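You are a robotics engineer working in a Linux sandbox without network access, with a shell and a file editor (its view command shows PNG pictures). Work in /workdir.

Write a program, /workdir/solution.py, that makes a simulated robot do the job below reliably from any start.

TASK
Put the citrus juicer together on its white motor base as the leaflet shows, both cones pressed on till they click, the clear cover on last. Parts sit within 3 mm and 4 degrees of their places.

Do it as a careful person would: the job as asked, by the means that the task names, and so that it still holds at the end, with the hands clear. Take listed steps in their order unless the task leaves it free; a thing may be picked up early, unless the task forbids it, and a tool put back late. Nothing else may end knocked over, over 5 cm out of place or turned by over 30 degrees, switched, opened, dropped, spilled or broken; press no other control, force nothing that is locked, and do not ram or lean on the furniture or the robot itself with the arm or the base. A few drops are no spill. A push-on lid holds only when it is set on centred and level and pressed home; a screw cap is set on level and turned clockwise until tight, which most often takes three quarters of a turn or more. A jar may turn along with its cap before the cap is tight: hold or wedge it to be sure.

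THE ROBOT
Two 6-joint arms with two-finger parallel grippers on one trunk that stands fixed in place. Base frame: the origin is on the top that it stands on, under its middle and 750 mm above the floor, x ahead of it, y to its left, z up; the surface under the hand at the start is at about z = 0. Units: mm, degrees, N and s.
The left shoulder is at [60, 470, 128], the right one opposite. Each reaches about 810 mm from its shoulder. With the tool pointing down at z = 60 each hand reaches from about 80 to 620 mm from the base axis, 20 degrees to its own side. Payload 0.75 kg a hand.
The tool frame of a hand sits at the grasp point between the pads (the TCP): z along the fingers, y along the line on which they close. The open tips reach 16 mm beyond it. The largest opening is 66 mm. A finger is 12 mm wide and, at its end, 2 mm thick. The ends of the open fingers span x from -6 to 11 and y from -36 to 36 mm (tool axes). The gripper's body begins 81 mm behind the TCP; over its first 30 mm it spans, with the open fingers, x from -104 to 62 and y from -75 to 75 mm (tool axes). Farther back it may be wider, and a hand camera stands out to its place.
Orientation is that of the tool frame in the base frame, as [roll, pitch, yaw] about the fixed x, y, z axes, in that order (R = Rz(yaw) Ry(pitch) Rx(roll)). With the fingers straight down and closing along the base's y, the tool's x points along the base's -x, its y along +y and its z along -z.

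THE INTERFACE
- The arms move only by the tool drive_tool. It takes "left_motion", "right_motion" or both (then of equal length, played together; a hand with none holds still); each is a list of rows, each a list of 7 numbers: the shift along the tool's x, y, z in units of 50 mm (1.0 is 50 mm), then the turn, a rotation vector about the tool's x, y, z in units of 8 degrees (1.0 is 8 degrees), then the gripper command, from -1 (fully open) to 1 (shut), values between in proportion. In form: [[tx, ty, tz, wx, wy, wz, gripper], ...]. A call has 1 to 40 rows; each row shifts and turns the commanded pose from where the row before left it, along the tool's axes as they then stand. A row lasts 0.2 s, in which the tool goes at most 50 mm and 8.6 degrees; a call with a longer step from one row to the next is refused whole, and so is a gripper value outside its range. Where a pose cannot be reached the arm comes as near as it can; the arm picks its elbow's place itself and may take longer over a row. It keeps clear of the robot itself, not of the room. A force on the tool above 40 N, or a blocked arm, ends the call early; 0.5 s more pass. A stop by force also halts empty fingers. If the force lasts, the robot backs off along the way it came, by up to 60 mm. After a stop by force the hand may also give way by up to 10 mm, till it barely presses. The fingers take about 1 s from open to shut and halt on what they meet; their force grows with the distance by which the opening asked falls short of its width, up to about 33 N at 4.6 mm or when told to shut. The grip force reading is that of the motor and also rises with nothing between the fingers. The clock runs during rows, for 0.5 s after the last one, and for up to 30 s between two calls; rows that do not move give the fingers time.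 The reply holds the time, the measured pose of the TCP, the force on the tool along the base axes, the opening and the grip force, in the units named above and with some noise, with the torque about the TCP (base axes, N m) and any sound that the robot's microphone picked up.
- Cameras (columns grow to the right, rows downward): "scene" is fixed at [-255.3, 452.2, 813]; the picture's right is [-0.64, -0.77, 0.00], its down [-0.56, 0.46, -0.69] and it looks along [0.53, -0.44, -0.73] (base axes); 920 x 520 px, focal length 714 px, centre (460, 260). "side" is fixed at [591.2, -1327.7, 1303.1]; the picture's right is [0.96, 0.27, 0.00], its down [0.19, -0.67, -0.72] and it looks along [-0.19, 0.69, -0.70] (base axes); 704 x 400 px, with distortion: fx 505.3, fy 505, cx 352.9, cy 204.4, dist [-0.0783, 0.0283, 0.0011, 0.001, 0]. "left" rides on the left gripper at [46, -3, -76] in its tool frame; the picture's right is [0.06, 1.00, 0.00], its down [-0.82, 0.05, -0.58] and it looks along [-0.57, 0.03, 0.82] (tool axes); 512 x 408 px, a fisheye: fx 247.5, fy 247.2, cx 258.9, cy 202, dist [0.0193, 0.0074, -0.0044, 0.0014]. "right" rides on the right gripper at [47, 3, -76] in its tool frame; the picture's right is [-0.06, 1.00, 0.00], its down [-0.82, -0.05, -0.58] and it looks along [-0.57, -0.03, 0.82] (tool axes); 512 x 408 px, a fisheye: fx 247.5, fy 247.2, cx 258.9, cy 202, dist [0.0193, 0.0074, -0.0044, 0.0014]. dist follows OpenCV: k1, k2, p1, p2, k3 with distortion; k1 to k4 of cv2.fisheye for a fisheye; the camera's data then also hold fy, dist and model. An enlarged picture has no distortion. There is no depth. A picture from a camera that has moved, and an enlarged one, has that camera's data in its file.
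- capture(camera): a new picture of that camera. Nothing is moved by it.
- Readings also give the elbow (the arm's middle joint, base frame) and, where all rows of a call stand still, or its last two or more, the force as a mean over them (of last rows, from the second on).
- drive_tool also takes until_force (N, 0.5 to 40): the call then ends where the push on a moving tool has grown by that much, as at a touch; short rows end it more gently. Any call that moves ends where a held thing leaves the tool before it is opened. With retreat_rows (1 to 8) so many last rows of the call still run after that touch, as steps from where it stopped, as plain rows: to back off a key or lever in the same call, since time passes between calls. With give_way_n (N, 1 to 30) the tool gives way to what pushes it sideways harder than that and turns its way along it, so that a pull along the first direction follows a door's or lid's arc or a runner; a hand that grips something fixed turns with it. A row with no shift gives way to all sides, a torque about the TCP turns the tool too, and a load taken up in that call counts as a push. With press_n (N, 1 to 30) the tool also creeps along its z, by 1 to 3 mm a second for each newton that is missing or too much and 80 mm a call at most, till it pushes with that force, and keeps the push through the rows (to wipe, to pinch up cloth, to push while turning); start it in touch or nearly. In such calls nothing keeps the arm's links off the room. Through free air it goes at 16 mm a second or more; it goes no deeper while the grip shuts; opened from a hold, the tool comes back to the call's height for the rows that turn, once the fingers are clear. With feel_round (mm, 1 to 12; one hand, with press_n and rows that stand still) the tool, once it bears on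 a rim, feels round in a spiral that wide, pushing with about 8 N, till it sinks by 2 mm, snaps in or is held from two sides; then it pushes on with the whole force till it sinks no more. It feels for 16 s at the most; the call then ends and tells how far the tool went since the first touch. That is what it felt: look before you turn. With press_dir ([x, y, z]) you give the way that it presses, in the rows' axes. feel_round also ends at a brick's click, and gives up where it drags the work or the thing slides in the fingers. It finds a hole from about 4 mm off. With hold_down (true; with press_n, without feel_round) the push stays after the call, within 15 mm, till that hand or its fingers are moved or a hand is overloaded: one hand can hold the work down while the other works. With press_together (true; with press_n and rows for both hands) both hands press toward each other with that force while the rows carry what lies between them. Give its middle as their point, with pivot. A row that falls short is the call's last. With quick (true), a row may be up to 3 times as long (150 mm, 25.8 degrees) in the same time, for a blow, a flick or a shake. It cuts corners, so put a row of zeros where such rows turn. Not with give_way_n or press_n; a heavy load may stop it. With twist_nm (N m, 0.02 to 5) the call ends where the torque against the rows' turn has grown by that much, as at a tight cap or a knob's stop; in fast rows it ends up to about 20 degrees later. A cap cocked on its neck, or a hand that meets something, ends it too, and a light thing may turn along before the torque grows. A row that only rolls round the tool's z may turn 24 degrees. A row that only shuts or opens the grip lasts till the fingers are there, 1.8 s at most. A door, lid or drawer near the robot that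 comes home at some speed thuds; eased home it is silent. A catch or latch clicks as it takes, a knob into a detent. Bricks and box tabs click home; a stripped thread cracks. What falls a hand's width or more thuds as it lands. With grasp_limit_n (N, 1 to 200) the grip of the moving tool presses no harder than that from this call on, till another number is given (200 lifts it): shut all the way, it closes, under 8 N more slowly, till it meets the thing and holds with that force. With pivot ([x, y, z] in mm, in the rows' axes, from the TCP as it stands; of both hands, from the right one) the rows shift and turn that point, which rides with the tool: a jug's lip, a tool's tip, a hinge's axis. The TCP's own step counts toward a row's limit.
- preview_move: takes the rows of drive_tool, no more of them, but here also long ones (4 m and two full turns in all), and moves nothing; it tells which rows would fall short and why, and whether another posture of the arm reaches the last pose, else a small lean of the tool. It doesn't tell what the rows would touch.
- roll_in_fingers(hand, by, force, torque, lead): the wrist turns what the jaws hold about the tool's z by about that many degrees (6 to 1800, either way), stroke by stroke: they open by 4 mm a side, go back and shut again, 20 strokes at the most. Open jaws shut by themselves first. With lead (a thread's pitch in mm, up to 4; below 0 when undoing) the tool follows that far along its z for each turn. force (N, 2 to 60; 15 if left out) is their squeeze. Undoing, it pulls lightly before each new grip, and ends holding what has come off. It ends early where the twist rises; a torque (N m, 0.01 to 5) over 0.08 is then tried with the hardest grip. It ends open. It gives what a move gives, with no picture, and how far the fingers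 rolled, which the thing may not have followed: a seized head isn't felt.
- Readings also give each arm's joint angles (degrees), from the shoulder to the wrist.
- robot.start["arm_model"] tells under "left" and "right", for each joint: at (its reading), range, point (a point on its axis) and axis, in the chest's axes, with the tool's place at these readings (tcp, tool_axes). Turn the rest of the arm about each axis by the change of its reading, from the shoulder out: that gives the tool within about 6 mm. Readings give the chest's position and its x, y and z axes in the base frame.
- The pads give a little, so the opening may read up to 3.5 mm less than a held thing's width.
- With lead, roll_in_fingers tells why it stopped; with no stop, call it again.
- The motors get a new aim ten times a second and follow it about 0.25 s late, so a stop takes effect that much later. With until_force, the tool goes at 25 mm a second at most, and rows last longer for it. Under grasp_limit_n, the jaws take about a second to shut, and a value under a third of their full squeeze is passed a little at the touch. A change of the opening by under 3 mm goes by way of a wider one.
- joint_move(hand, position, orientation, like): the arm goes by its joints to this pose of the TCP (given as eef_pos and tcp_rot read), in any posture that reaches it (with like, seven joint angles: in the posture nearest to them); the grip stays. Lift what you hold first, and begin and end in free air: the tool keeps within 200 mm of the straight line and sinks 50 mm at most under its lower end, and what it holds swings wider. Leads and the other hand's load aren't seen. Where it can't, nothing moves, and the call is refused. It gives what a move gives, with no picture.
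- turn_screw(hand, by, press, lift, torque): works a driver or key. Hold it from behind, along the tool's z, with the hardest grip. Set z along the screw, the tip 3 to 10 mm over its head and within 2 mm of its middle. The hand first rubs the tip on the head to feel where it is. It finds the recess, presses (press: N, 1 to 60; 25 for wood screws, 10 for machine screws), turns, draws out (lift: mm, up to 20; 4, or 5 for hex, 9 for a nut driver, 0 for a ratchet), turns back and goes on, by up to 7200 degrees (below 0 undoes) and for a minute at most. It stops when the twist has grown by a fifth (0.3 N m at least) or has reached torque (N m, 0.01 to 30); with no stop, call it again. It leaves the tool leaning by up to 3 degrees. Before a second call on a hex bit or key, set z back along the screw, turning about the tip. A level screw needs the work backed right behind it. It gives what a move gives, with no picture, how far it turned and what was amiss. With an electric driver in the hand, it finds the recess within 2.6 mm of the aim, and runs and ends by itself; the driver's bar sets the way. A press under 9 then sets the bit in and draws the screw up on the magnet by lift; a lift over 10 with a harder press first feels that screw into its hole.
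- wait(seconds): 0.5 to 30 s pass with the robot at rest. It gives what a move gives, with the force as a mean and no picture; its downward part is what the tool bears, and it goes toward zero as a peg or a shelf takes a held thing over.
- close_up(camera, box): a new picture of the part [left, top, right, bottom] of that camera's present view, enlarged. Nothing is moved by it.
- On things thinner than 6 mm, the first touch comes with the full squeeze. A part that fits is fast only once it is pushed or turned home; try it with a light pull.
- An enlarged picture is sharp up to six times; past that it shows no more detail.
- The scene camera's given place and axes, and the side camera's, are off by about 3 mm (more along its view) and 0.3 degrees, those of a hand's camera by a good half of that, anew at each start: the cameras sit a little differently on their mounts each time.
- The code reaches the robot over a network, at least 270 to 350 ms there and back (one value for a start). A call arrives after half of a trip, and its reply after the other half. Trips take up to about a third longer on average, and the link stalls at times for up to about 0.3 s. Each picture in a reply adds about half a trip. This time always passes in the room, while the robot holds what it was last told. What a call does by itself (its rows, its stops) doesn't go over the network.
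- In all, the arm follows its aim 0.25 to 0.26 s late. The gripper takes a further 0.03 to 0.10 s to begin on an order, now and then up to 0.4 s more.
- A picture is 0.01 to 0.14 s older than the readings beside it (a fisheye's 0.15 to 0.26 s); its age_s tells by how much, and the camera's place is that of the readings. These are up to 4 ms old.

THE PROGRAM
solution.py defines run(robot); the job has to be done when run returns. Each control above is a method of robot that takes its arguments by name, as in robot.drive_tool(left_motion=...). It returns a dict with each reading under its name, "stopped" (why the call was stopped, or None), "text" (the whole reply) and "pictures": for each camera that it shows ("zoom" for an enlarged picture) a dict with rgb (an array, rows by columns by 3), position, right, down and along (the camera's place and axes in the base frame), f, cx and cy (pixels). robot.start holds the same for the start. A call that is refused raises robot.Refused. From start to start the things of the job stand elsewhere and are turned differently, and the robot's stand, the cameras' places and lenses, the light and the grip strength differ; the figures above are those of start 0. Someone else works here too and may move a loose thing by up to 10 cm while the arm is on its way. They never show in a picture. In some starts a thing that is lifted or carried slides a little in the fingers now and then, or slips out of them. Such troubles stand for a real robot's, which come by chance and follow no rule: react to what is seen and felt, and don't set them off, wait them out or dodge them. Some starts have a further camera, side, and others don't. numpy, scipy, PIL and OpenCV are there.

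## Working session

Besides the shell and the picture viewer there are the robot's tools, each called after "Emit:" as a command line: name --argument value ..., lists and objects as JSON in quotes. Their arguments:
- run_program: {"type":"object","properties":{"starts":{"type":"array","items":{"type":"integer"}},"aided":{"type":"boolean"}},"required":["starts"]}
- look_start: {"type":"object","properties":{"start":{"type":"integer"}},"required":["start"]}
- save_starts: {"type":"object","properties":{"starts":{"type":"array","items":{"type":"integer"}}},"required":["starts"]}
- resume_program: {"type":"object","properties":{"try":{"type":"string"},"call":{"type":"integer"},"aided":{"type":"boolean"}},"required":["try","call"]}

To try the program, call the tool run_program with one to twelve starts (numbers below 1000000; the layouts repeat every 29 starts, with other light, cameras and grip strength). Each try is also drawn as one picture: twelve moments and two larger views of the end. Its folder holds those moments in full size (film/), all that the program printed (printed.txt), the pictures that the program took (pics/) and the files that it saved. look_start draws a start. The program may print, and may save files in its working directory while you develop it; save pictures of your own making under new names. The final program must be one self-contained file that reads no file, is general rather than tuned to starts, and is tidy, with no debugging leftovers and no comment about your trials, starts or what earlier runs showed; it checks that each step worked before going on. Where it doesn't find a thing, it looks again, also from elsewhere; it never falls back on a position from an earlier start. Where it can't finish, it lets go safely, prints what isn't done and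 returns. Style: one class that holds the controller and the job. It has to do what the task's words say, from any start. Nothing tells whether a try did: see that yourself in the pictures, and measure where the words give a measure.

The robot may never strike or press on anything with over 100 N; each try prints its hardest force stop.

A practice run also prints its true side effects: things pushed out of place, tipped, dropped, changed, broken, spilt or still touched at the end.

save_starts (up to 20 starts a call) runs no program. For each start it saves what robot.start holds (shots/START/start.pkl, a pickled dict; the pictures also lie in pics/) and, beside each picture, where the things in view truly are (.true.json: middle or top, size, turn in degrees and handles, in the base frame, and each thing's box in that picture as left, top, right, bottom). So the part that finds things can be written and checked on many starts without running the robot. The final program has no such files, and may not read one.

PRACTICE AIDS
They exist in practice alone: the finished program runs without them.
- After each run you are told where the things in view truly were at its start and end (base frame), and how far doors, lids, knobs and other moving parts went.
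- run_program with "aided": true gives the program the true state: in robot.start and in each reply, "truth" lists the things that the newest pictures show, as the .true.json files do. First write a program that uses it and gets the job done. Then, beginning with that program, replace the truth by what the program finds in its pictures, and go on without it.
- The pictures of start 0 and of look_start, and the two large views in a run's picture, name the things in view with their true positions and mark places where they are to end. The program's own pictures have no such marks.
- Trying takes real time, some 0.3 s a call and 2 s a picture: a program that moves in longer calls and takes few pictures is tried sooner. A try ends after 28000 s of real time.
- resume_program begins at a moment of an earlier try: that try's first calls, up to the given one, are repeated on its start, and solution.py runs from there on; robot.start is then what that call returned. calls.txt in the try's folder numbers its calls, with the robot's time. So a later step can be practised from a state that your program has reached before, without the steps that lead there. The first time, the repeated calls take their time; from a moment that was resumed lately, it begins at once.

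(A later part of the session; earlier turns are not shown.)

```bash
cd /workdir && cat src/p3_vision.py
```

```text
    # ---------------------------------------------------------------- pictures

    @staticmethod
    def view(picture):
        axes = Rotation.from_matrix(np.array([picture['right'], picture['down'], picture['along']]).T).as_matrix()
        image = cv2.GaussianBlur(picture['rgb'].astype(np.float32), (0, 0), .8)
        dark = ((image.max(axis=2) < 40) & (np.ptp(image, axis=2) < 14)).astype(np.uint8)
        blind = cv2.dilate(cv2.morphologyEx(dark, cv2.MORPH_OPEN, np.ones((7, 7))), np.ones((7, 7)))
        return Bag(pose=frame(picture['position'], axes), image=image, blind=blind, masks={},
                   logs=np.log(cv2.GaussianBlur(image, (0, 0), 1.2) + 10),
                   focal=np.array([picture['f'], picture.get('fy', picture['f'])]),
                   centre=np.array([picture['cx'], picture['cy']]),
                   fisheye=np.r_[picture['dist'][::-1], 1] if picture.get('model') == 'fisheye' else None)

    @staticmethod
    def project(view, points):
        local = apply(invert(view.pose), points)
        radius = norm(local[..., :2], axis=-1) + 1e-9
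        if view.fisheye is None:
            scale = 1 / np.maximum(local[..., 2], 1e-3)
        else:
            angle = np.arctan2(radius, local[..., 2])
            scale = angle * np.polyval(view.fisheye, np.minimum(angle, 1.5) ** 2) / radius
        return local[..., :2] * scale[..., None] * view.focal + view.centre

    @staticmethod
    def rays(view, pixels):
        flat = (pixels - view.centre) / view.focal
        radius = norm(flat, axis=-1, keepdims=True) + 1e-9
        angle = np.arctan(radius)
        for _ in range(0 if view.fisheye is None else 6):
            angle = radius / np.polyval(view.fisheye, np.minimum(angle, 1.5) ** 2)
        return np.concatenate([np.sin(angle) * flat / radius, np.cos(angle)], axis=-1) @ view.pose[:3, :3].T

    @staticmethod
    def sample(image, pixels, outside=0):
        spots = np.clip(pixels - .5, -9, 9999).astype(np.float32).reshape(len(pixels), -1, 2)
        values = cv2.remap(image, spots, None, cv2.INTER_LINEAR, borderValue=(outside,) * 3)
        return values.reshape(pixels.shape[:-1] + image.shape[2:])

    def photograph(self, arm, points=None):
        """A picture of the hand's camera, enlarged round the given points, with the camera's true pose."""
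        arm.lens.pose = self.tool(arm) @ arm.mount
        size = np.array(arm.lens.blind.shape[::-1])
        low, high = np.zeros(2), size
        if points is not None:
            pixels = np.clip(self.project(arm.lens, points), 0, size)
            low, high = pixels.min(axis=0), pixels.max(axis=0)
        if max(high - low) > 280:
            view = self.view(self.call('capture', camera=arm.name)['pictures'][arm.name])
        else:
            half = max(*(high - low) / 2, 45)
            middle = np.clip((low + high) / 2, half, size - half)
            box = np.r_[middle - half, middle + half].tolist()
            view = self.view(self.call('close_up', camera=arm.name, box=box)['pictures']['zoom'])
        view.arm, view.q = arm, self.backward(arm, view.pose @ invert(arm.given_mount))
        self.correct(view)
        for side in (-1, 1):
            self.blank(view, apply(self.tool(arm, view.q), (FINGER_HULL + (0, arm.opening / 2, 0)) * (1, side, 1)))
        self.find_table_colour(view)
        return view

    def find_table_colour(self, view):
        """Notes the logarithm of the table's colour as the camera sees it; a clipped channel follows the one below."""
        pixels = self.project(view, np.mgrid[0:640:20, -560:560:20, 0:1].reshape(3, -1).T)[None]
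        table = self.sample(view.logs, pixels)[self.sample(view.blind, pixels, outside=1) == 0]
        if view.fisheye is not None and len(table) > 100:
            warmth = np.argsort(table @ ORANGE)
            view.arm.table = colour = np.median(table[warmth[len(table) // 2:len(table) * 5 // 6]], axis=0)
            for channel, more in ((1, .33), (0, .22)):
                if colour[channel] > CLIPPED:
                    colour[channel] = max(colour[channel], colour[channel + 1] + more)
        view.table = view.arm.table

    @staticmethod
    def tinted(view, tint):
        """Ones where a picture has this tint, or may have it under a clipped channel."""
        if tint not in view.masks:
            logs = np.log(view.image + 10)
            misses = logs - view.table - (tint[0], 0, tint[1]) - tint[2]
            red, green, blue = np.moveaxis(np.where(logs > CLIPPED, np.maximum(misses, misses[..., 2:]), misses), 2, 0)
            misses = np.dstack([red - green, blue - green, green]) / (.18, .65 * abs(tint[1]), .65)
            view.masks[tint] = (norm(misses, axis=2) < 1).astype(np.float32)
        return view.masks[tint]

    def blank(self, view, corners):
        """Leaves out the part of a picture that a body with these corners covers."""
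        points = np.concatenate([np.linspace(a, b, 8) for a, b in itertools.combinations(corners, 2)])
        hull = cv2.convexHull(np.clip(self.project(view, points), -3000, 3000).astype(np.int32))
        cv2.fillConvexPoly(view.blind, hull, 1)
        cv2.polylines(view.blind, [hull], True, 1, 5)

    def correct(self, view):
        """Brings a picture's camera pose up to date; the error that is bound to a posture fades as the arm moves on."""
        arm, slot = view.arm, slice(view.arm.slot + 6, view.arm.slot + 12)
        kept = np.exp(-norm(view.q - arm.last_look) / (60 * DEG))
        arm.posture, arm.last_look = arm.posture * kept, view.q
        self.doubt[slot, :] *= kept
        self.doubt[:, slot] *= kept
        self.doubt[slot, slot] += np.diag(POSTURE_ERROR ** 2) * (1 - kept ** 2)
        view.pose = self.tool(arm, view.q) @ arm.mount

    # ---------------------------------------------------------------- outlines

    def blocks(self, profile, points, directions):
        """Which rays from these points run into a body of revolution."""
        key = tuple(profile)
        if key not in self.solids:
            solid = np.zeros((480, 300), np.uint8)
            cv2.fillPoly(solid, [np.round((np.array(profile) + (0, 10)) * 64).astype(np.int32)], 1, shift=4)
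            self.solids[key] = cv2.erode(solid, np.ones((3, 3)), borderType=cv2.BORDER_REPLICATE)
        radius, top = np.max(profile, axis=0)
        offset = points - UP * top / 2
        nearest = -dot(offset, directions)
        half = np.sqrt(np.maximum(nearest ** 2 - dot(offset, offset) + radius ** 2 + top ** 2 / 4, 0))
        near = np.flatnonzero((half > 0) & (nearest + half > .6))
        lengths = np.linspace(np.maximum(nearest - half, .6)[near], (nearest + half)[near], 140, axis=1)
        probes = points[near, None] + directions[near, None] * lengths[..., None]
        columns = np.minimum(np.hypot(probes[..., 0], probes[..., 1]) * 4 + .5, 299).astype(int)
        rows = np.clip((probes[..., 2] + 10) * 4 + .5, 0, 479).astype(int)
        blocked = np.zeros(len(points), bool)
        blocked[near] = self.solids[key][rows, columns].any(axis=1)
        return blocked

    @staticmethod
    def revolve(radial, angles):
        radial = np.broadcast_to(radial, (len(angles), 2))
        return np.c_[radial[:, 0] * np.cos(angles), radial[:, 0] * np.sin(angles), radial[:, 1]]

    @staticmethod
    def edge(points, tangents, towards, cues, eye):
        """Rows of point, tangent, normal across the line of sight on the side of towards, and two cues."""
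        normals = unit(np.cross(tangents, points - eye))
        normals *= np.sign(dot(normals, towards))[:, None]
        return np.c_[points, np.broadcast_to(tangents, points.shape), normals,
                     np.tile(np.r_[cues[0], cues[-1]], (len(points), 1))]

    def circle(self, radius, height, gap):
        angles = np.linspace(0, 2 * np.pi, max(24, int(2 * np.pi * radius / gap)), endpoint=False)
        return angles, self.revolve((radius, height), angles), self.revolve((1, 0), angles + np.pi / 2)

    def line(self, start, end, towards, cues, eye, gap):
        count = max(1, int(norm(end - start) / gap))
        points = start + (end - start) * (np.arange(count)[:, None] + .5) / count
        return self.edge(points, unit(end - start), towards, cues, eye)

    def silhouette(self, profile, skip, cues, eye, gap):
        corners = np.array(profile, float)
        sides = np.roll(corners, -1, axis=0) - corners
        normals = unit(sides[:, ::-1] * (1, -1))
        edges = []
        for i, (radius, height) in enumerate(corners):
            before, after = normals[i - 1], normals[i]
            if radius > 0 and i not in skip and before[0] * after[1] > before[1] * after[0]:
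                angles, points, tangents = self.circle(radius, height, gap)
                rim = dot(self.revolve(before, angles), eye - points) * dot(self.revolve(after, angles), eye - points)
                edges.append(self.edge(points, tangents, -self.revolve(before + after, angles), cues, eye)[rim < 0])
            cosine = after @ (radius, height - eye[2]) / (after[0] * norm(eye[:2]) + 1e-9)
            if radius > 0 and after[0] > .05 and abs(cosine) < 1:
                for angle in np.arctan2(eye[1], eye[0]) + np.array([[-1], [1]]) * np.arccos(cosine):
                    start, end, outward = (self.revolve(v, angle)[0] for v in (corners[i], corners[i] + sides[i], after))
                    edges.append(self.line(start, end, -outward, cues, eye, gap))
        edges = np.concatenate(edges)
        beside, sight = edges[:, :3] - .4 * edges[:, 6:9], unit(edges[:, :3] - eye)
        return edges[~self.blocks(profile, beside, sight) & ~self.blocks(profile, beside, -sight)]

    def bar_silhouette(self, pose, low, high, cues, eye, gap):
        """The silhouette of a box with these corners in the given frame."""
        middle, half = (np.array(high) + low) / 2, (np.array(high) - low) / 2
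        seen_from, edges = apply(invert(pose), eye) - middle, []
        for along, a, b in ((0, 1, 2), (1, 2, 0), (2, 0, 1)):
            for sign_a, sign_b in itertools.product((-1, 1), repeat=2):
                if (sign_a * seen_from[a] > half[a]) != (sign_b * seen_from[b] > half[b]):
                    outward = np.eye(3)[a] * sign_a + np.eye(3)[b] * sign_b
                    start, end = apply(pose, [middle + half * (outward + s * np.eye(3)[along]) for s in (-1, 1)])
                    edges.append(self.line(start, end, -pose[:3, :3] @ outward, cues, eye, gap))
        return np.concatenate(edges)

    def outline(self, shape, eye, gap):
        """The edges that a part shows from this eye, in the part's frame."""
        edges = [self.silhouette(shape.profile, shape.skip, shape.cues, eye, gap)]
        if hasattr(shape, 'knob'):
            edges.append(self.silhouette(shape.knob, (), [GREEN], eye, gap / 2))
        if hasattr(shape, 'blades'):
            root, end, half, top = shape.blades
            for angle in (0, 120 * DEG, 240 * DEG):
                blade = self.bar_silhouette(yawed(angle), (root, -half, 0), (end, half, top), shape.cues, eye, gap)
                sight = unit(blade[:, :3] - eye)
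                free = ~self.blocks(shape.profile, blade[:, :3], sight) & ~self.blocks(shape.profile, blade[:, :3], -sight)
                edges.append(blade[free & (norm(blade[:, :2], axis=1) > root + 1)])
        for radius, height, direction, *cues in shape.rings:
            angles, points, tangents = self.circle(radius, height, gap)
            towards = self.revolve(direction, angles)
            ring = self.edge(points, tangents, towards, cues, eye)
            shown = dot(ring[:, 6:9], towards) > .15
            if not shape.clear:
                shown &= ~self.blocks(shape.profile, points, unit(eye - points))
            edges.append(ring[shown])
        edges = np.concatenate(edges)
        if hasattr(shape, 'blades') and unit(eye)[2] > .85:  # from above, the sweep's walls mirror what is below
            return edges[edges[:, 2] >= shape.blades[3] - .1]
        return edges

    def part_edges(self, view, part, pose, gap_pixels=5):
        """The part's edges that no other part hides."""
        eye = view.pose[:3, 3]
        gap = max(norm(eye - pose[:3, 3]) / view.focal[0] * gap_pixels, .8)
        edges = self.outline(part.shape, apply(invert(pose), eye), gap)
        points = apply(pose, edges[:, :3] + .3 * edges[:, 6:9])
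        shown = np.ones(len(edges), bool)
        for other in self.parts.values():
            if other is not part and self.whereabouts(other) is not None and not other.shape.clear:
                into = invert(self.whereabouts(other))
                local = apply(into, points)
                shown &= ~self.blocks(other.shape.profile, local, unit(apply(into, eye) - local))
        return edges[shown]

    def whereabouts(self, part):
        for arm in self.arms:
            if arm.held is part:
                return self.tool(arm) @ arm.grasp
        return part.pose

    # ---------------------------------------------------------------- fitting

    def find_edges(self, view, pose, edges, reach):
        """Seeks each edge along its normal. Gives the pixels, which were found, which are in view, and pixels a mm."""
        points = apply(pose, edges[:, :3])
        pixels = self.project(view, points)
        along = unit(self.project(view, apply(pose, edges[:, :3] + .05 * edges[:, 3:6])) - pixels)
        across = along[:, ::-1] * (-1, 1)
        scale = dot(self.project(view, apply(pose, edges[:, :3] + .05 * edges[:, 6:9])) - pixels, across) / .05
        across *= np.sign(scale)[:, None]
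        steps, each = np.arange(-reach - 2, reach + 2.1, .5), np.arange(len(edges))
        probes = pixels[:, None] + steps[:, None] * across[:, None]
        colours = sum(self.sample(view.image, probes + shift * along[:, None]) for shift in (-1.5, 0, 1.5)) / 3
        blind = self.sample(view.blind, probes, outside=1) > 0
        blind |= np.any((probes < 3) | (probes > np.array(view.blind.shape[::-1]) - 3), axis=-1)
        cues = np.einsum('nsc,nkc->nks', np.log(colours + 10), edges[:, 9:].reshape(-1, 2, 3))
        rise = np.gradient(cues, .5, axis=2).max(axis=1) * ~blind
        peaks = (rise >= np.roll(rise, 1, 1)) & (rise >= np.roll(rise, -1, 1)) & (np.abs(steps) <= reach)
        merit = peaks * np.sqrt(np.maximum(rise, 0)) * np.exp(-.5 * (steps / (.8 * reach)) ** 2)
        best = merit.argmax(axis=1)
        in_view = ~blind[:, len(steps) // 2] & (apply(invert(view.pose), points)[:, 2] > 5)
        found = in_view & (merit[each, best] > 0) & (rise[each, best] > .012)
        best = np.clip(best, 4, len(steps) - 5)
        slope = np.gradient(dot(colours, (colours[each, best + 4] - colours[each, best - 4])[:, None]), axis=1)
        best += slope[each[:, None], best[:, None] + np.arange(-2, 3)].argmax(axis=1) - 2
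        before, at, after = (slope[each, best + i] for i in (-1, 0, 1))
        offsets = steps[best] + .5 * np.clip(.5 * (before - after) / np.minimum(before - 2 * at + after, -1e-6), -1, 1)
        return pixels + offsets[:, None] * across, found, in_view, np.abs(scale) + 1e-6

    def fit(self, view, edges_at, expected, doubt, start=None, reaches=(10, 6, 4, 3)):
        """The pose at which a model's edges lie best on the picture's, given an expected pose and its variances."""
        pose = expected if start is None else start
        prior = np.linalg.inv(doubt)
        result = Bag(pose=pose, share=0, count=0, seen=0, shown=0)
        for reach in reaches:
            edges = edges_at(pose)
            if len(edges) < 8:
                return result
            pixels, found, in_view, scale = self.find_edges(view, pose, edges, reach)
            sight, tolerance = self.rays(view, pixels), max(reach / 3, .7)
            for _ in range(6):
                levers, tangents, normals = (edges[:, i:i + 3] @ pose[:3, :3].T for i in (0, 3, 6))
                planes = unit(np.cross(sight, tangents))
                planes *= (np.sign(dot(planes, normals)) * scale)[:, None]
                errors = dot(planes, levers + pose[:3, 3] - view.pose[:3, 3])
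                slopes = np.c_[planes, np.cross(levers, planes)]
                weights = found / (1 + (errors / tolerance) ** 2) ** 2 / (8 * tolerance ** 2)
                information = slopes.T @ (slopes * weights[:, None])
                pull = slopes.T @ (weights * errors) + prior @ between(expected, pose)
                pose = moved(pose, -np.linalg.solve(information + prior, pull))
        good = found & (np.abs(errors) < 1.3)
        return Bag(pose=pose, information=information, evidence=(information + prior) @ between(expected, pose),
                   share=good.sum() / max(in_view.sum(), 1), count=good.sum(), seen=in_view.mean(),
                   shown=in_view.sum(), edges=edges, good=good, in_view=in_view)

    def contrast(self, view, edges, poses, blur, tint=None):
        """For many poses of the same edges, how well the picture changes across them, and to the tint if one is given."""
        turned = poses[:, :3, :3].transpose(0, 2, 1)
        inside, outside = (self.project(view, (edges[:, :3] + side * edges[:, 6:9]) @ turned + poses[:, None, :3, 3])
                           for side in (blur * (.6 if tint else 1), -blur))
        change = np.swapaxes(self.sample(view.logs, inside) - self.sample(view.logs, outside), 0, 1)
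        change = np.clip(4 * np.maximum(change @ edges[:, 9:12, None], change @ edges[:, 12:, None])[..., 0].T, -1, 1)
        if tint:
            mask = self.tinted(view, tint)
            change = np.minimum(change, self.sample(mask, inside) - self.sample(mask, outside) / 2)
        seen = self.sample(view.blind, inside, outside=1) + self.sample(view.blind, outside, outside=1) == 0
        return np.sum(change * seen, axis=1) / np.maximum(seen.sum(axis=1), .7 * len(edges))

    def fit_part(self, view, part, expected, doubt):
        """Fits a part, from the expected pose and from the best of many others within the doubt."""
        def edges_at(pose):
            return self.part_edges(view, part, pose)

        results = [self.fit(view, edges_at, expected, doubt)]
        pixel = norm(expected[:3, 3] - view.pose[:3, 3]) / view.focal[0]
        width = np.sqrt(np.diag(doubt)[:3].max()) + part.shape.radius * np.sqrt(doubt[3, 3])
        edges = self.part_edges(view, part, expected, gap_pixels=10)
        if (results[0].share < .8 or width > 8 * pixel) and len(edges) >= 8:
            steps = np.random.default_rng(0).normal(size=(1500, 6)) @ np.linalg.cholesky(doubt).T * 1.3
            poses = frames(expected[:3, 3] + steps[:, :3], steps[:, 3:]) @ frame(rotation=expected[:3, :3])
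            merit = self.contrast(view, edges, poses, np.clip(width / 4, 2 * pixel, 3 + pixel))
            for i in np.argsort(-merit)[:2]:
                results.append(self.fit(view, edges_at, expected, doubt, poses[i], (16, 10, 6, 4, 3)))
        return max(results, key=lambda result: result.share * min(1, result.count / 40))

    # ---------------------------------------------------------------- calibration

    def expect(self, part, pose, doubt):
        """Replaces what was known of a part's pose."""
        part.pose = pose
        self.doubt[part.slot, :] = self.doubt[:, part.slot] = 0
        self.doubt[part.slot, part.slot] = doubt

    def sensitivity(self, view, origin, part=None):
        """How the apparent pose of a part, or else of the fingers, follows each of the filter's unknowns."""
        arm, axes = view.arm, view.pose[:3, :3]
        slopes = np.zeros((6, len(self.doubt)))
        slopes[:3, arm.slot + 12:arm.slot + 15] = slopes[3:, arm.slot + 15:arm.slot + 18] = -axes
        slopes[:3, arm.slot + 15:arm.slot + 18] = -np.cross(axes.T, origin - view.pose[:3, 3]).T
        if part:
            slopes[:, arm.slot:arm.slot + 12] = np.tile(-self.jacobian(arm, view.q + arm.steady, origin), 2)
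            slopes[:, part.slot] = np.eye(6)
        return slopes

    def learn(self, view, slopes, result, noise):
        """The filter's update with one fit."""
        gain = self.doubt @ slopes.T @ np.linalg.inv(
            np.eye(6) + result.information @ (slopes @ self.doubt @ slopes.T + noise))
        step = gain @ result.evidence
        self.doubt -= gain @ result.information @ slopes @ self.doubt
        self.doubt = (self.doubt + self.doubt.T) / 2
        for arm in self.arms:
            steady, posture, mount = step[arm.slot:arm.slot + 18].reshape(3, 6)
            arm.steady, arm.posture = arm.steady + steady, arm.posture + posture
            arm.mount = arm.mount @ frame(mount[:3], turn(mount[3:]))
        for part in self.parts.values():
            if part.pose is not None:
                part.pose = moved(part.pose, step[part.slot])
        self.correct(view)

    def calibrate_mount(self, arm):
        """Finds where the camera sits on the hand from the outline of the open fingers."""
        corners = [(FINGER_EDGE + (0, arm.opening / 2, 0)) * (1, side, 1) for side in (-1, 1)]
        view = self.photograph(arm, apply(self.tool(arm), np.concatenate(corners)))
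        view.blind[:] = 0
        tool, eye = self.tool(arm, view.q), arm.mount[:3, 3]
        edges = np.concatenate([self.line(a, b, finger.mean(axis=0) - (a + b) / 2, [DARK], eye, .6)
                                for finger in corners for a, b in zip(finger, finger[1:])])
        slopes, noise = self.sensitivity(view, tool[:3, 3]), spread(.1, .25, .03, .03)
        result = self.fit(view, lambda pose: edges, tool, slopes @ self.doubt @ slopes.T + noise,
                          reaches=(24, 16, 10, 6, 4, 3))
        arm.calibrated = result.share > .6
        if arm.calibrated:
            self.learn(view, slopes, result, noise)

    def measure(self, view, part, least=.55):
        """Refines a standing part's pose, and with it the calibration, if the picture shows it where it is expected."""
        self.correct(view)
        slopes, noise = self.sensitivity(view, part.pose[:3, 3], part), spread(.2, .3, .35, .5)
        doubt = slopes @ self.doubt @ slopes.T + noise
        result = self.fit_part(view, part, part.pose, 4 * doubt)
        shift = between(part.pose, result.pose)
        result.surprise = np.sqrt(shift @ np.linalg.solve(doubt, shift))
        result.accepted = result.share > least and result.count >= 15 and result.surprise < 7
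        if result.accepted:
            self.learn(view, slopes, result, noise)
        if part.shape.spokes and result.share > .35 and self.steepness(view, part) > .8 and view.fisheye is not None:
            self.find_turn(view, part)
        return result

    def surroundings(self, part, margin):
        """Points round a part, to aim a picture at."""
        shape, angles = part.shape, np.arange(12) * 30 * DEG
        rings = [self.revolve((shape.radius + margin, height), angles) for height in (-margin, shape.height + margin)]
        return apply(self.whereabouts(part), np.concatenate(rings))


    def top_of(self, part):
        return self.surroundings(part, 0)[:, 2].max()
```

```bash
cd /workdir && cat src/p4_plan.py src/p5_search.py
```

```text
    # ---------------------------------------------------------------- planning

    @staticmethod
    def hand_points(opening):
        """Points all over the hand, and how much room each should have."""
        fingers = [(x, side * (opening / 2 + y), z) for side in (-1, 1)
                   for z, xs, ys in ((16, (-1, 9), (0, 2)), (8, (-4, 10), (1, 5)), (0, (-7, 12), (2, 9)),
                                     (-15, (-12, 15), (3, 16)), (-30, (-18, 18), (5, 24)), (-45, (-24, 20), (6, 32)),
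                                     (-60, (-28, 22), (8, 42))) for x in xs for y in ys]
        body = [(x, y, z) for z in (-81, -111, -150) for x, half in ((62, 25), (35, 75), (0, 75), (-35, 75), (-70, 45),
                                                                      (-104, 30)) for y in np.linspace(-half, half, 5)]
        body += [(x, y, -70) for x in (35, 60) for y in (-18, 18)] + [(-115, y, -130) for y in (-30, 30)]
        points = np.array(fingers + body, float)
        return points, np.interp(points[:, 2], (-70, 0, 16), (9, 2, .5))

    def distance_to(self, shape, points):
        """Distance from points in a part's frame to the part."""
        key = id(shape)
        if key not in self.fields:
            free = np.ones((600, 400), np.uint8)
            bodies = [getattr(shape, 'body', shape.profile), getattr(shape, 'knob', shape.profile[:1])]
            if hasattr(shape, 'blades'):
                bodies.append([(0, 0), (shape.blades[1], 0), shape.blades[1::2], (0, shape.blades[3])])
            for body in bodies:
                cv2.fillPoly(free, [np.round((np.array(body) + (0, 100)) * 2).astype(np.int32)], 0)
            self.fields[key] = cv2.distanceTransform(free, cv2.DIST_L2, 5) / 2
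        columns = np.minimum(2 * np.hypot(points[:, 0], points[:, 1]) + .5, 399).astype(int)
        return self.fields[key][np.clip(2 * (points[:, 2] + 100) + .5, 0, 599).astype(int), columns]

    def room(self, arm, points, ignore=None, parked=False):
        """Distance from each point to the nearest thing: table, mast, arms, leaflet and standing parts."""
        gaps = [points[:, 2], norm(points[:, :2], axis=1) - 55]
        for other in self.arms:
            across = norm(points[:, :2] - other.shoulder[:2], axis=1)
            gaps += [np.maximum(across - 62, points[:, 2] - 170), np.maximum(across - 110, points[:, 2] - 12)]
            if other is not arm:
                hand = self.home(other) if parked else self.tool(other)
                gaps.append(norm(points - apply(hand, (0, 0, -110)), axis=1) - 150)
        if self.leaflet is not None:
            x, y, z = apply(invert(self.leaflet), points).T
            gaps.append(np.maximum.reduce([np.abs(x) - 220, .5 * z - .866 * y - 10, y - 200, z - 272]))
        for part in self.parts.values():
            if part is not ignore and part.pose is not None:
                local = apply(invert(part.pose), points)
                gaps.append(self.distance_to(part.shape, local))
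                if part.name == 'jug':
                    gaps.append(norm(np.maximum(np.abs(local - (-80, 0, 35)) - (17, 8, 25), 0), axis=1))
        return np.min(gaps, axis=0)

    def posture_cost(self, arm, poses, opening, ignore):
        """How awkward and how cramped these tool poses are: over 20 if too cramped, infinite if out of reach."""
        joints = [self.joints_for(arm, pose) for pose in poses]
        freedom = min(self.freedom(arm, q) for q in joints)
        if freedom < 0:
            return np.inf
        points, wanted = self.hand_points(opening)
        spare = self.room(arm, np.concatenate([apply(pose, points) for pose in poses]), ignore, parked=True)
        spare = spare / np.tile(wanted, len(poses))
        return (3 * max(0, 1 - freedom / (18 * DEG)) ** 2 + 4 * max(0, 1 - spare.min() / 3) ** 2
                + 20 * np.sum(spare < .8) + (joints[0][3] / (60 * DEG)) ** 2 + (joints[0][5] / (130 * DEG)) ** 2)

    @staticmethod
    def grasp_for(part, lean, side):
        """The tool pose in the part's frame, heading along its x."""
        radius, height = part.shape.hold
        tip = (radius, 0, height) if part.name == 'sweep' else (0, side * radius, height)
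        deeper = 2.5 if part.name == 'spindle' and abs(lean) > 30 * DEG else 0
        return hand_pose(np.array(tip, float), 0, lean) @ frame((0, 0, deeper))

    def seat_of(self, part, height=None):
        """Where the part belongs, or where it has to be at this height on its way there."""
        base, spindle, strainer = (self.parts[name] for name in ('base', 'spindle', 'strainer'))
        height = part.shape.seat if height is None else height
        centre = base.pose[:3, 3]
        if part.name == 'cover' and height > part.shape.seat + 2:
            centre = (centre + strainer.pose[:3, 3]) / 2
        elif part.name != 'cover' and height > 102 and spindle.seated:
            centre = apply(spindle.pose, UP * spindle.shape.height)
        return frame((*centre[:2], height))

    def stack_top(self):
        return max(part.shape.seat + part.shape.height for part in self.parts.values() if part.seated)

    def placing(self, arm, part, in_hand, target, lift):
        """The best turn about the upright in which to set the held part on a target, and its cost."""
        options = []
        for yaw in np.arange(24) * 15 * DEG:
            poses = [raised(target @ yawed(yaw) @ invert(in_hand), height) for height in (0, lift)]
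            options.append((self.posture_cost(arm, poses, part.shape.width + 8, part), yaw))
        return min(options)

    def plan(self, part):
        """Chooses the arm and the grasp that suit both the place where the part stands and its seat."""
        shape, best = part.shape, Bag(cost=np.inf)
        yaws = np.arange(0, 360, 120 if part.name == 'sweep' else 15) * DEG
        leans = [-20, -10, 0, 10, 17, 24, 30, 36] if part.pose[2, 2] > .8 else [*range(-75, -30, 7), *range(33, 80, 7)]
        sides = (-1, 1) if part.name == 'strainer' else (1,)
        for arm, lean, side in itertools.product(self.arms, np.array(leans) * DEG, sides):
            grasp = self.grasp_for(part, lean, side)
            placing = self.placing(arm, part, invert(grasp), self.seat_of(part), self.stack_top() + HOVER - shape.seat)
            base_cost = ((lean - 5 * DEG) / (25 * DEG)) ** 2 + placing[0]
            for yaw in yaws if base_cost < best.cost else ():
                turned = yawed(yaw) @ grasp
                poses = [raised(part.pose @ turned, lift) for lift in (0, 25, 60)]
                cost = base_cost + self.posture_cost(arm, poses, shape.gape, part)
                if cost < best.cost:
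                    best = Bag(cost=cost, arm=arm, grasp=turned, lean=lean)
        if best.cost > 60:
            raise self.Trouble(f'no hand can bring the {part.name} to its place')
        return best

    def home(self, arm):
        """A high pose beside the work."""
        inward = -np.sign(arm.shoulder[1])
        return hand_pose(arm.shoulder * (1, 1, 0) + (250, 40 * inward, 270), 10 * DEG * inward, 0)

    def go_to(self, arm, goal, still=0):
        """Takes the hand, and what it holds, to a pose by the shortest of some routes that keeps clear of things."""
        points, wanted = self.hand_points(arm.opening)
        if arm.held:
            load = apply(invert(self.tool(arm)), self.surroundings(arm.held, 0))
            points, wanted = np.r_[points, load, [arm.grasp[:3, 3]]], np.r_[wanted, np.full(len(load) + 1, 5)]
        start, routes = self.tool(arm), []
        for lift, drop, by_home in itertools.product((0, 50, 100, 160, 220), (0, 30, 70, 130), (0, 1)):
            poses = [raised(start, lift)] * (lift > 0) + [self.home(arm)] * by_home + [raised(goal, drop)] * (drop > 0)
            stations = [self.joints_for(arm, pose) for pose in poses + [goal]]
            if min(self.freedom(arm, q) for q in stations) > -4 * DEG:
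                routes.append((lift + drop + 400 * by_home, stations))
        best, at_start = (-np.inf, None), self.room(arm, apply(start, points), arm.held)
        for _, stations in sorted(routes, key=lambda route: route[0]):
            path = np.concatenate([np.linspace(a, b, 3 + int(norm(b - a) / (5 * DEG)))[1:]
                                   for a, b in zip([arm.q] + stations, stations)])
            tools = np.array([self.tool(arm, q) for q in path])
            gaps = self.room(arm, np.concatenate([apply(tool, points) for tool in tools]), arm.held)
            gone, to_go = (norm((tools - end)[:, :2, 3], axis=1)[:, None] for end in (start, goal))
            needed = np.minimum(np.minimum(wanted, at_start) + .3 * gone, wanted + np.minimum(.3 * to_go, 20))
            spare = np.min(gaps.reshape(len(tools), -1) - needed)
            best = max(best, (spare, stations), key=lambda route: route[0])
            if spare > -.5:
                break
        if best[0] < -12:
            raise self.Trouble(f'the {arm.name} arm finds no free way')
        self.swing(arm, best[1], 110 if arm.held else 180, still)


    # ---------------------------------------------------------------- searching

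    def vacant(self, points, part):
        """Which of these points on the table are within the arms' range and not taken by another part."""
        free = (np.abs(points[:, 0] - 300) < 380) & (np.abs(points[:, 1]) < 680) & (norm(points[:, :2], axis=1) > 55)
        for other in self.parts.values():
            if other is not part and other.pose is not None and other.name != 'sweep':
                free &= norm((points - other.pose[:3, 3])[:, :2], axis=1) > other.shape.radius
        return free

    def likeness(self, view, shape, edges, poses):
        """Like contrast; the small parts have to show their tint as well."""
        if shape.radius > 60:
            return self.contrast(view, edges, poses, 4)
        return self.contrast(view, edges, poses, 2.5, shape.tint)

    def scan(self, view, part, rests):
        """Tries the part's outline wherever its tint shows. A rest is its pose on a spot, with x away from the camera."""
        shape, eye = part.shape, view.pose[:3, 3]
        large = shape.radius > 60
        stride = 3 if large else 2
        rows, columns = np.nonzero((self.tinted(view, shape.tint) > view.blind)[::stride, ::stride])
        sight = self.rays(view, stride * np.c_[columns, rows] + .5)
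        sight = sight[sight[:, 2] < -.4]
        merits, poses = [np.zeros(0)], [np.zeros((0, 4, 4))]
        for rest in rests:
            spot = apply(rest, shape.spot)
            rest = frame(-spot * (1, 1, 0)) @ rest
            away = sight * (spot[2] - eye[2]) / sight[:, 2:] * (1, 1, 0)
            away = away[self.vacant(eye * (1, 1, 0) + away, part)]
            bands = norm(away, axis=1) // 60
            for band in np.unique(bands):
                offsets = away[bands == band]
                seen_from = apply(invert(rest), (-norm(offsets, axis=1).mean(), 0, eye[2]))
                edges = self.outline(shape, seen_from, max(shape.radius, shape.height) / 5)
                bearings = np.arctan2(offsets[:, 1:2], offsets[:, :1])
                poses.append(frames(eye * (1, 1, 0) + offsets, bearings * UP) @ rest)
                merits.append(self.likeness(view, shape, edges, poses[-1]))
        merits, poses, best = np.concatenate(merits), np.concatenate(poses), []
        while len(best) < 3 and len(merits) and merits.max() > .12:
            best.append(poses[merits.argmax()])
            merits[norm(poses[:, :3, 3] - best[-1][:3, 3], axis=1) < 25] = 0
        return best

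    def appraise(self, view, part, pose, widely=False):
        """How well a picture shows the part at or near this pose, and what share of it is in view."""
        self.correct(view)
        slopes = self.sensitivity(view, pose[:3, 3], part)
        slopes[:, part.slot] = 0
        doubt = slopes @ self.doubt @ slopes.T + spread(10, .5, .5, 8)
        if widely:
            result = self.fit_part(view, part, pose, doubt)
        else:
            result = self.fit(view, lambda at: self.part_edges(view, part, at), pose, doubt, reaches=(8, 5, 3))
        if result.count < 12:
            return 0, result.seen * (result.shown > 20)
        return (result.share + self.likeness(view, part.shape, result.edges, result.pose[None])[0]) / 2, result.seen

    def candidates(self, part, views):
        """The places at which the pictures best agree on the part, as (agreement, pose, picture)."""
        found, handled = [], part.origin is not None and self.parts['base'].pose is not None
        for view in views:
            self.correct(view)
            for pose in self.scan(view, part, self.rests(part)) + ([self.seat_of(part)] if handled else []):
                quality, seen = self.appraise(view, part, pose)
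                found.append((quality * min(seen / .8, 1), pose, view))
        tried = []
        for quality, pose, first in sorted(found, key=lambda candidate: -candidate[0]):
            if quality > .38 and len(tried) < 4 and all(norm((pose - other)[:3, 3]) > 45 for other in tried):
                tried.append(pose)
                others = [self.appraise(view, part, pose, widely=True) for view in views
                          if view is not first and self.in_sight(view, part, pose)]
                qualities, seen = np.array([(quality, 1), (.3, .6)] + others).T
                yield np.average(qualities, weights=seen ** 3), pose, first

    def rests(self, part):
        """The ways in which a part may rest on the table; after the first survey it may have fallen over."""
        rests = [yawed(angle * DEG) for angle in range(0, 120 if part.name == 'sweep' else 1, 10)]
        for tilt in part.shape.lies if self.surveys > 1 else ():
            radii, heights = np.transpose(part.shape.profile)
            lift = np.max(radii * np.sin(tilt * DEG) - heights * np.cos(tilt * DEG))
            rests += [yawed(angle * DEG) @ frame(lift * UP, turn((0, tilt * DEG, 0))) for angle in range(0, 360, 12)]
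        return rests

    def identify(self, part, views):
        """Seeks a part in these pictures and measures it in all that show it."""
        _, pose, first = max([(part.shape.sure, None, None), *self.candidates(part, views)], key=lambda found: found[0])
        if first is not None:
            self.expect(part, pose, spread(25, .2, .05, 8) if pose[2, 3] < 1 else spread(15, 2, 4, 8))
            for view in sorted(views, key=lambda view: view is not first):
                if view is first or self.in_sight(view, part, part.pose):
                    self.measure(view, part, least=.45 if view is first else .7)

    def find_turn(self, view, part):
        """Turns a part's pose to where a picture shows its green spokes: the jug's handle or the sweep's blades."""
        directions, inner, outer, height = part.shape.spokes
        angles = np.arange(-180, 180, 2) * DEG / len(directions)
        points = np.stack([apply(part.pose, self.revolve((radius, height), angles + direction * DEG))
                           for radius in np.linspace(inner, outer, 6) for direction in directions])
        pixels = self.project(view, points)
        green = self.sample(view.logs, pixels) @ GREEN
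        green = np.mean(np.clip(green - np.median(green), 0, .25) * (self.sample(view.blind, pixels, outside=1) == 0), 0)
        green = cv2.GaussianBlur(np.tile(green, 3), (0, 0), 2)[len(angles):-len(angles), 0]
        if green.max() > .08 + green[len(angles) // 2]:
            part.pose = part.pose @ yawed(angles[green.argmax()])

    def find_leaflet(self, views):
        """Finds the leaflet, which the hands have to keep clear of and whose pictures are not to be taken for parts."""
        middle = LEAFLET.mean(axis=0)
        edges = np.concatenate([self.line(a, b, middle - a - (b - a) / 2, [LIGHT], middle + (0, -866, 500), 30)
                                for a, b in zip(LEAFLET, np.roll(LEAFLET, 1, axis=0))])
        best = np.array([470, 0, -90 * DEG])
        for steps, counts in ((16, (9, 18, 5)), (4, (4, 4, 4))):
            grid = np.stack(np.meshgrid(*[np.arange(-n, n + 1) for n in counts]), axis=-1).reshape(-1, 3)
            grid = best + grid * steps * (1, 1, DEG / 3)
            poses = frames(grid * (1, 1, 0), grid * UP)
            merits = sum(self.contrast(view, edges, poses, 2 + steps / 2) for view in views)
            best = grid[merits.argmax()]
        if merits.max() > .5:
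            self.leaflet = poses[merits.argmax()]

    @staticmethod
    def steepness(view, part):
        return unit(view.pose[:3, 3] - part.pose[:3, 3])[2]

    def in_sight(self, view, part, pose):
        middle = apply(pose, [UP * part.shape.height / 2])
        return (self.sample(view.blind, self.project(view, middle)[None], outside=1)[0, 0] == 0
                and unit(middle[0] - view.pose[:3, 3]) @ view.pose[:3, 2] > .5)

    def review(self, view):
        """Refines the parts that a picture shows well, and forgets the loose ones that are no longer there."""
        top = [part for part in self.parts.values() if part.seated][-1]
        for part in self.parts.values():
            if part.pose is not None and self.in_sight(view, part, part.pose):
                result = self.measure(view, part, least=.68)
                loose = not part.seated or part is top and part.name == 'base'
                plain = self.steepness(view, part) > .5 and result.seen > .8 and result.shown > 20
                if loose and plain and result.share < .3:
                    part.pose = None

    def overlook(self, shift, heading):
        """Pictures of the table from each free hand, taken from so far outward and with such a heading."""
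        views = []
        for arm in self.arms:
            self.park(arm)
        for arm in (arm for arm in self.arms if not arm.held):
            side = np.sign(arm.shoulder[1])
            self.set_opening(arm, 66)
            for x, y, lean in ((200, 230, -12), (290, 250, 8), (335, 220, 30)):
                tip = np.array([x + max(shift, 0) / 6, side * (y + shift), 300 + min(shift, 0) / 3])
                self.go_to(arm, hand_pose(tip, side * heading * DEG, lean * DEG), still=2)
                if not arm.calibrated:
                    self.calibrate_mount(arm)
                views.append(self.photograph(arm))
            self.park(arm)
        return views

    def survey(self, needed):
        """Looks over the table if a part is missing, and again from other places while it is not found."""
        for shift, heading in ((0, 0), (90, -20), (-110, 20), (180, 10)):
            missing = [part for part in self.parts.values() if self.whereabouts(part) is None]
            urgent = [part for part in missing if part is needed or part.name == 'base']
            if not missing or not urgent and shift < 0:
                return
            self.surveys += 1
            views = self.overlook(shift, heading)
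            for view in views:
                self.review(view)
            for names in (('cover', 'jug', 'strainer', 'base'), ('large cone', 'small cone', 'spindle', 'sweep')):
                for name in names:
                    if self.whereabouts(self.parts[name]) is None:
                        self.identify(self.parts[name], views)
                for view in views:
                    self.correct(view)
                if self.leaflet is None:
                    self.find_leaflet(views)
                for view in views if self.leaflet is not None else ():
                    self.blank(view, apply(self.leaflet, LEAFLET))
        for part in urgent:
            if part.pose is None:
                raise self.Trouble(f'the {part.name} is not to be found')
```

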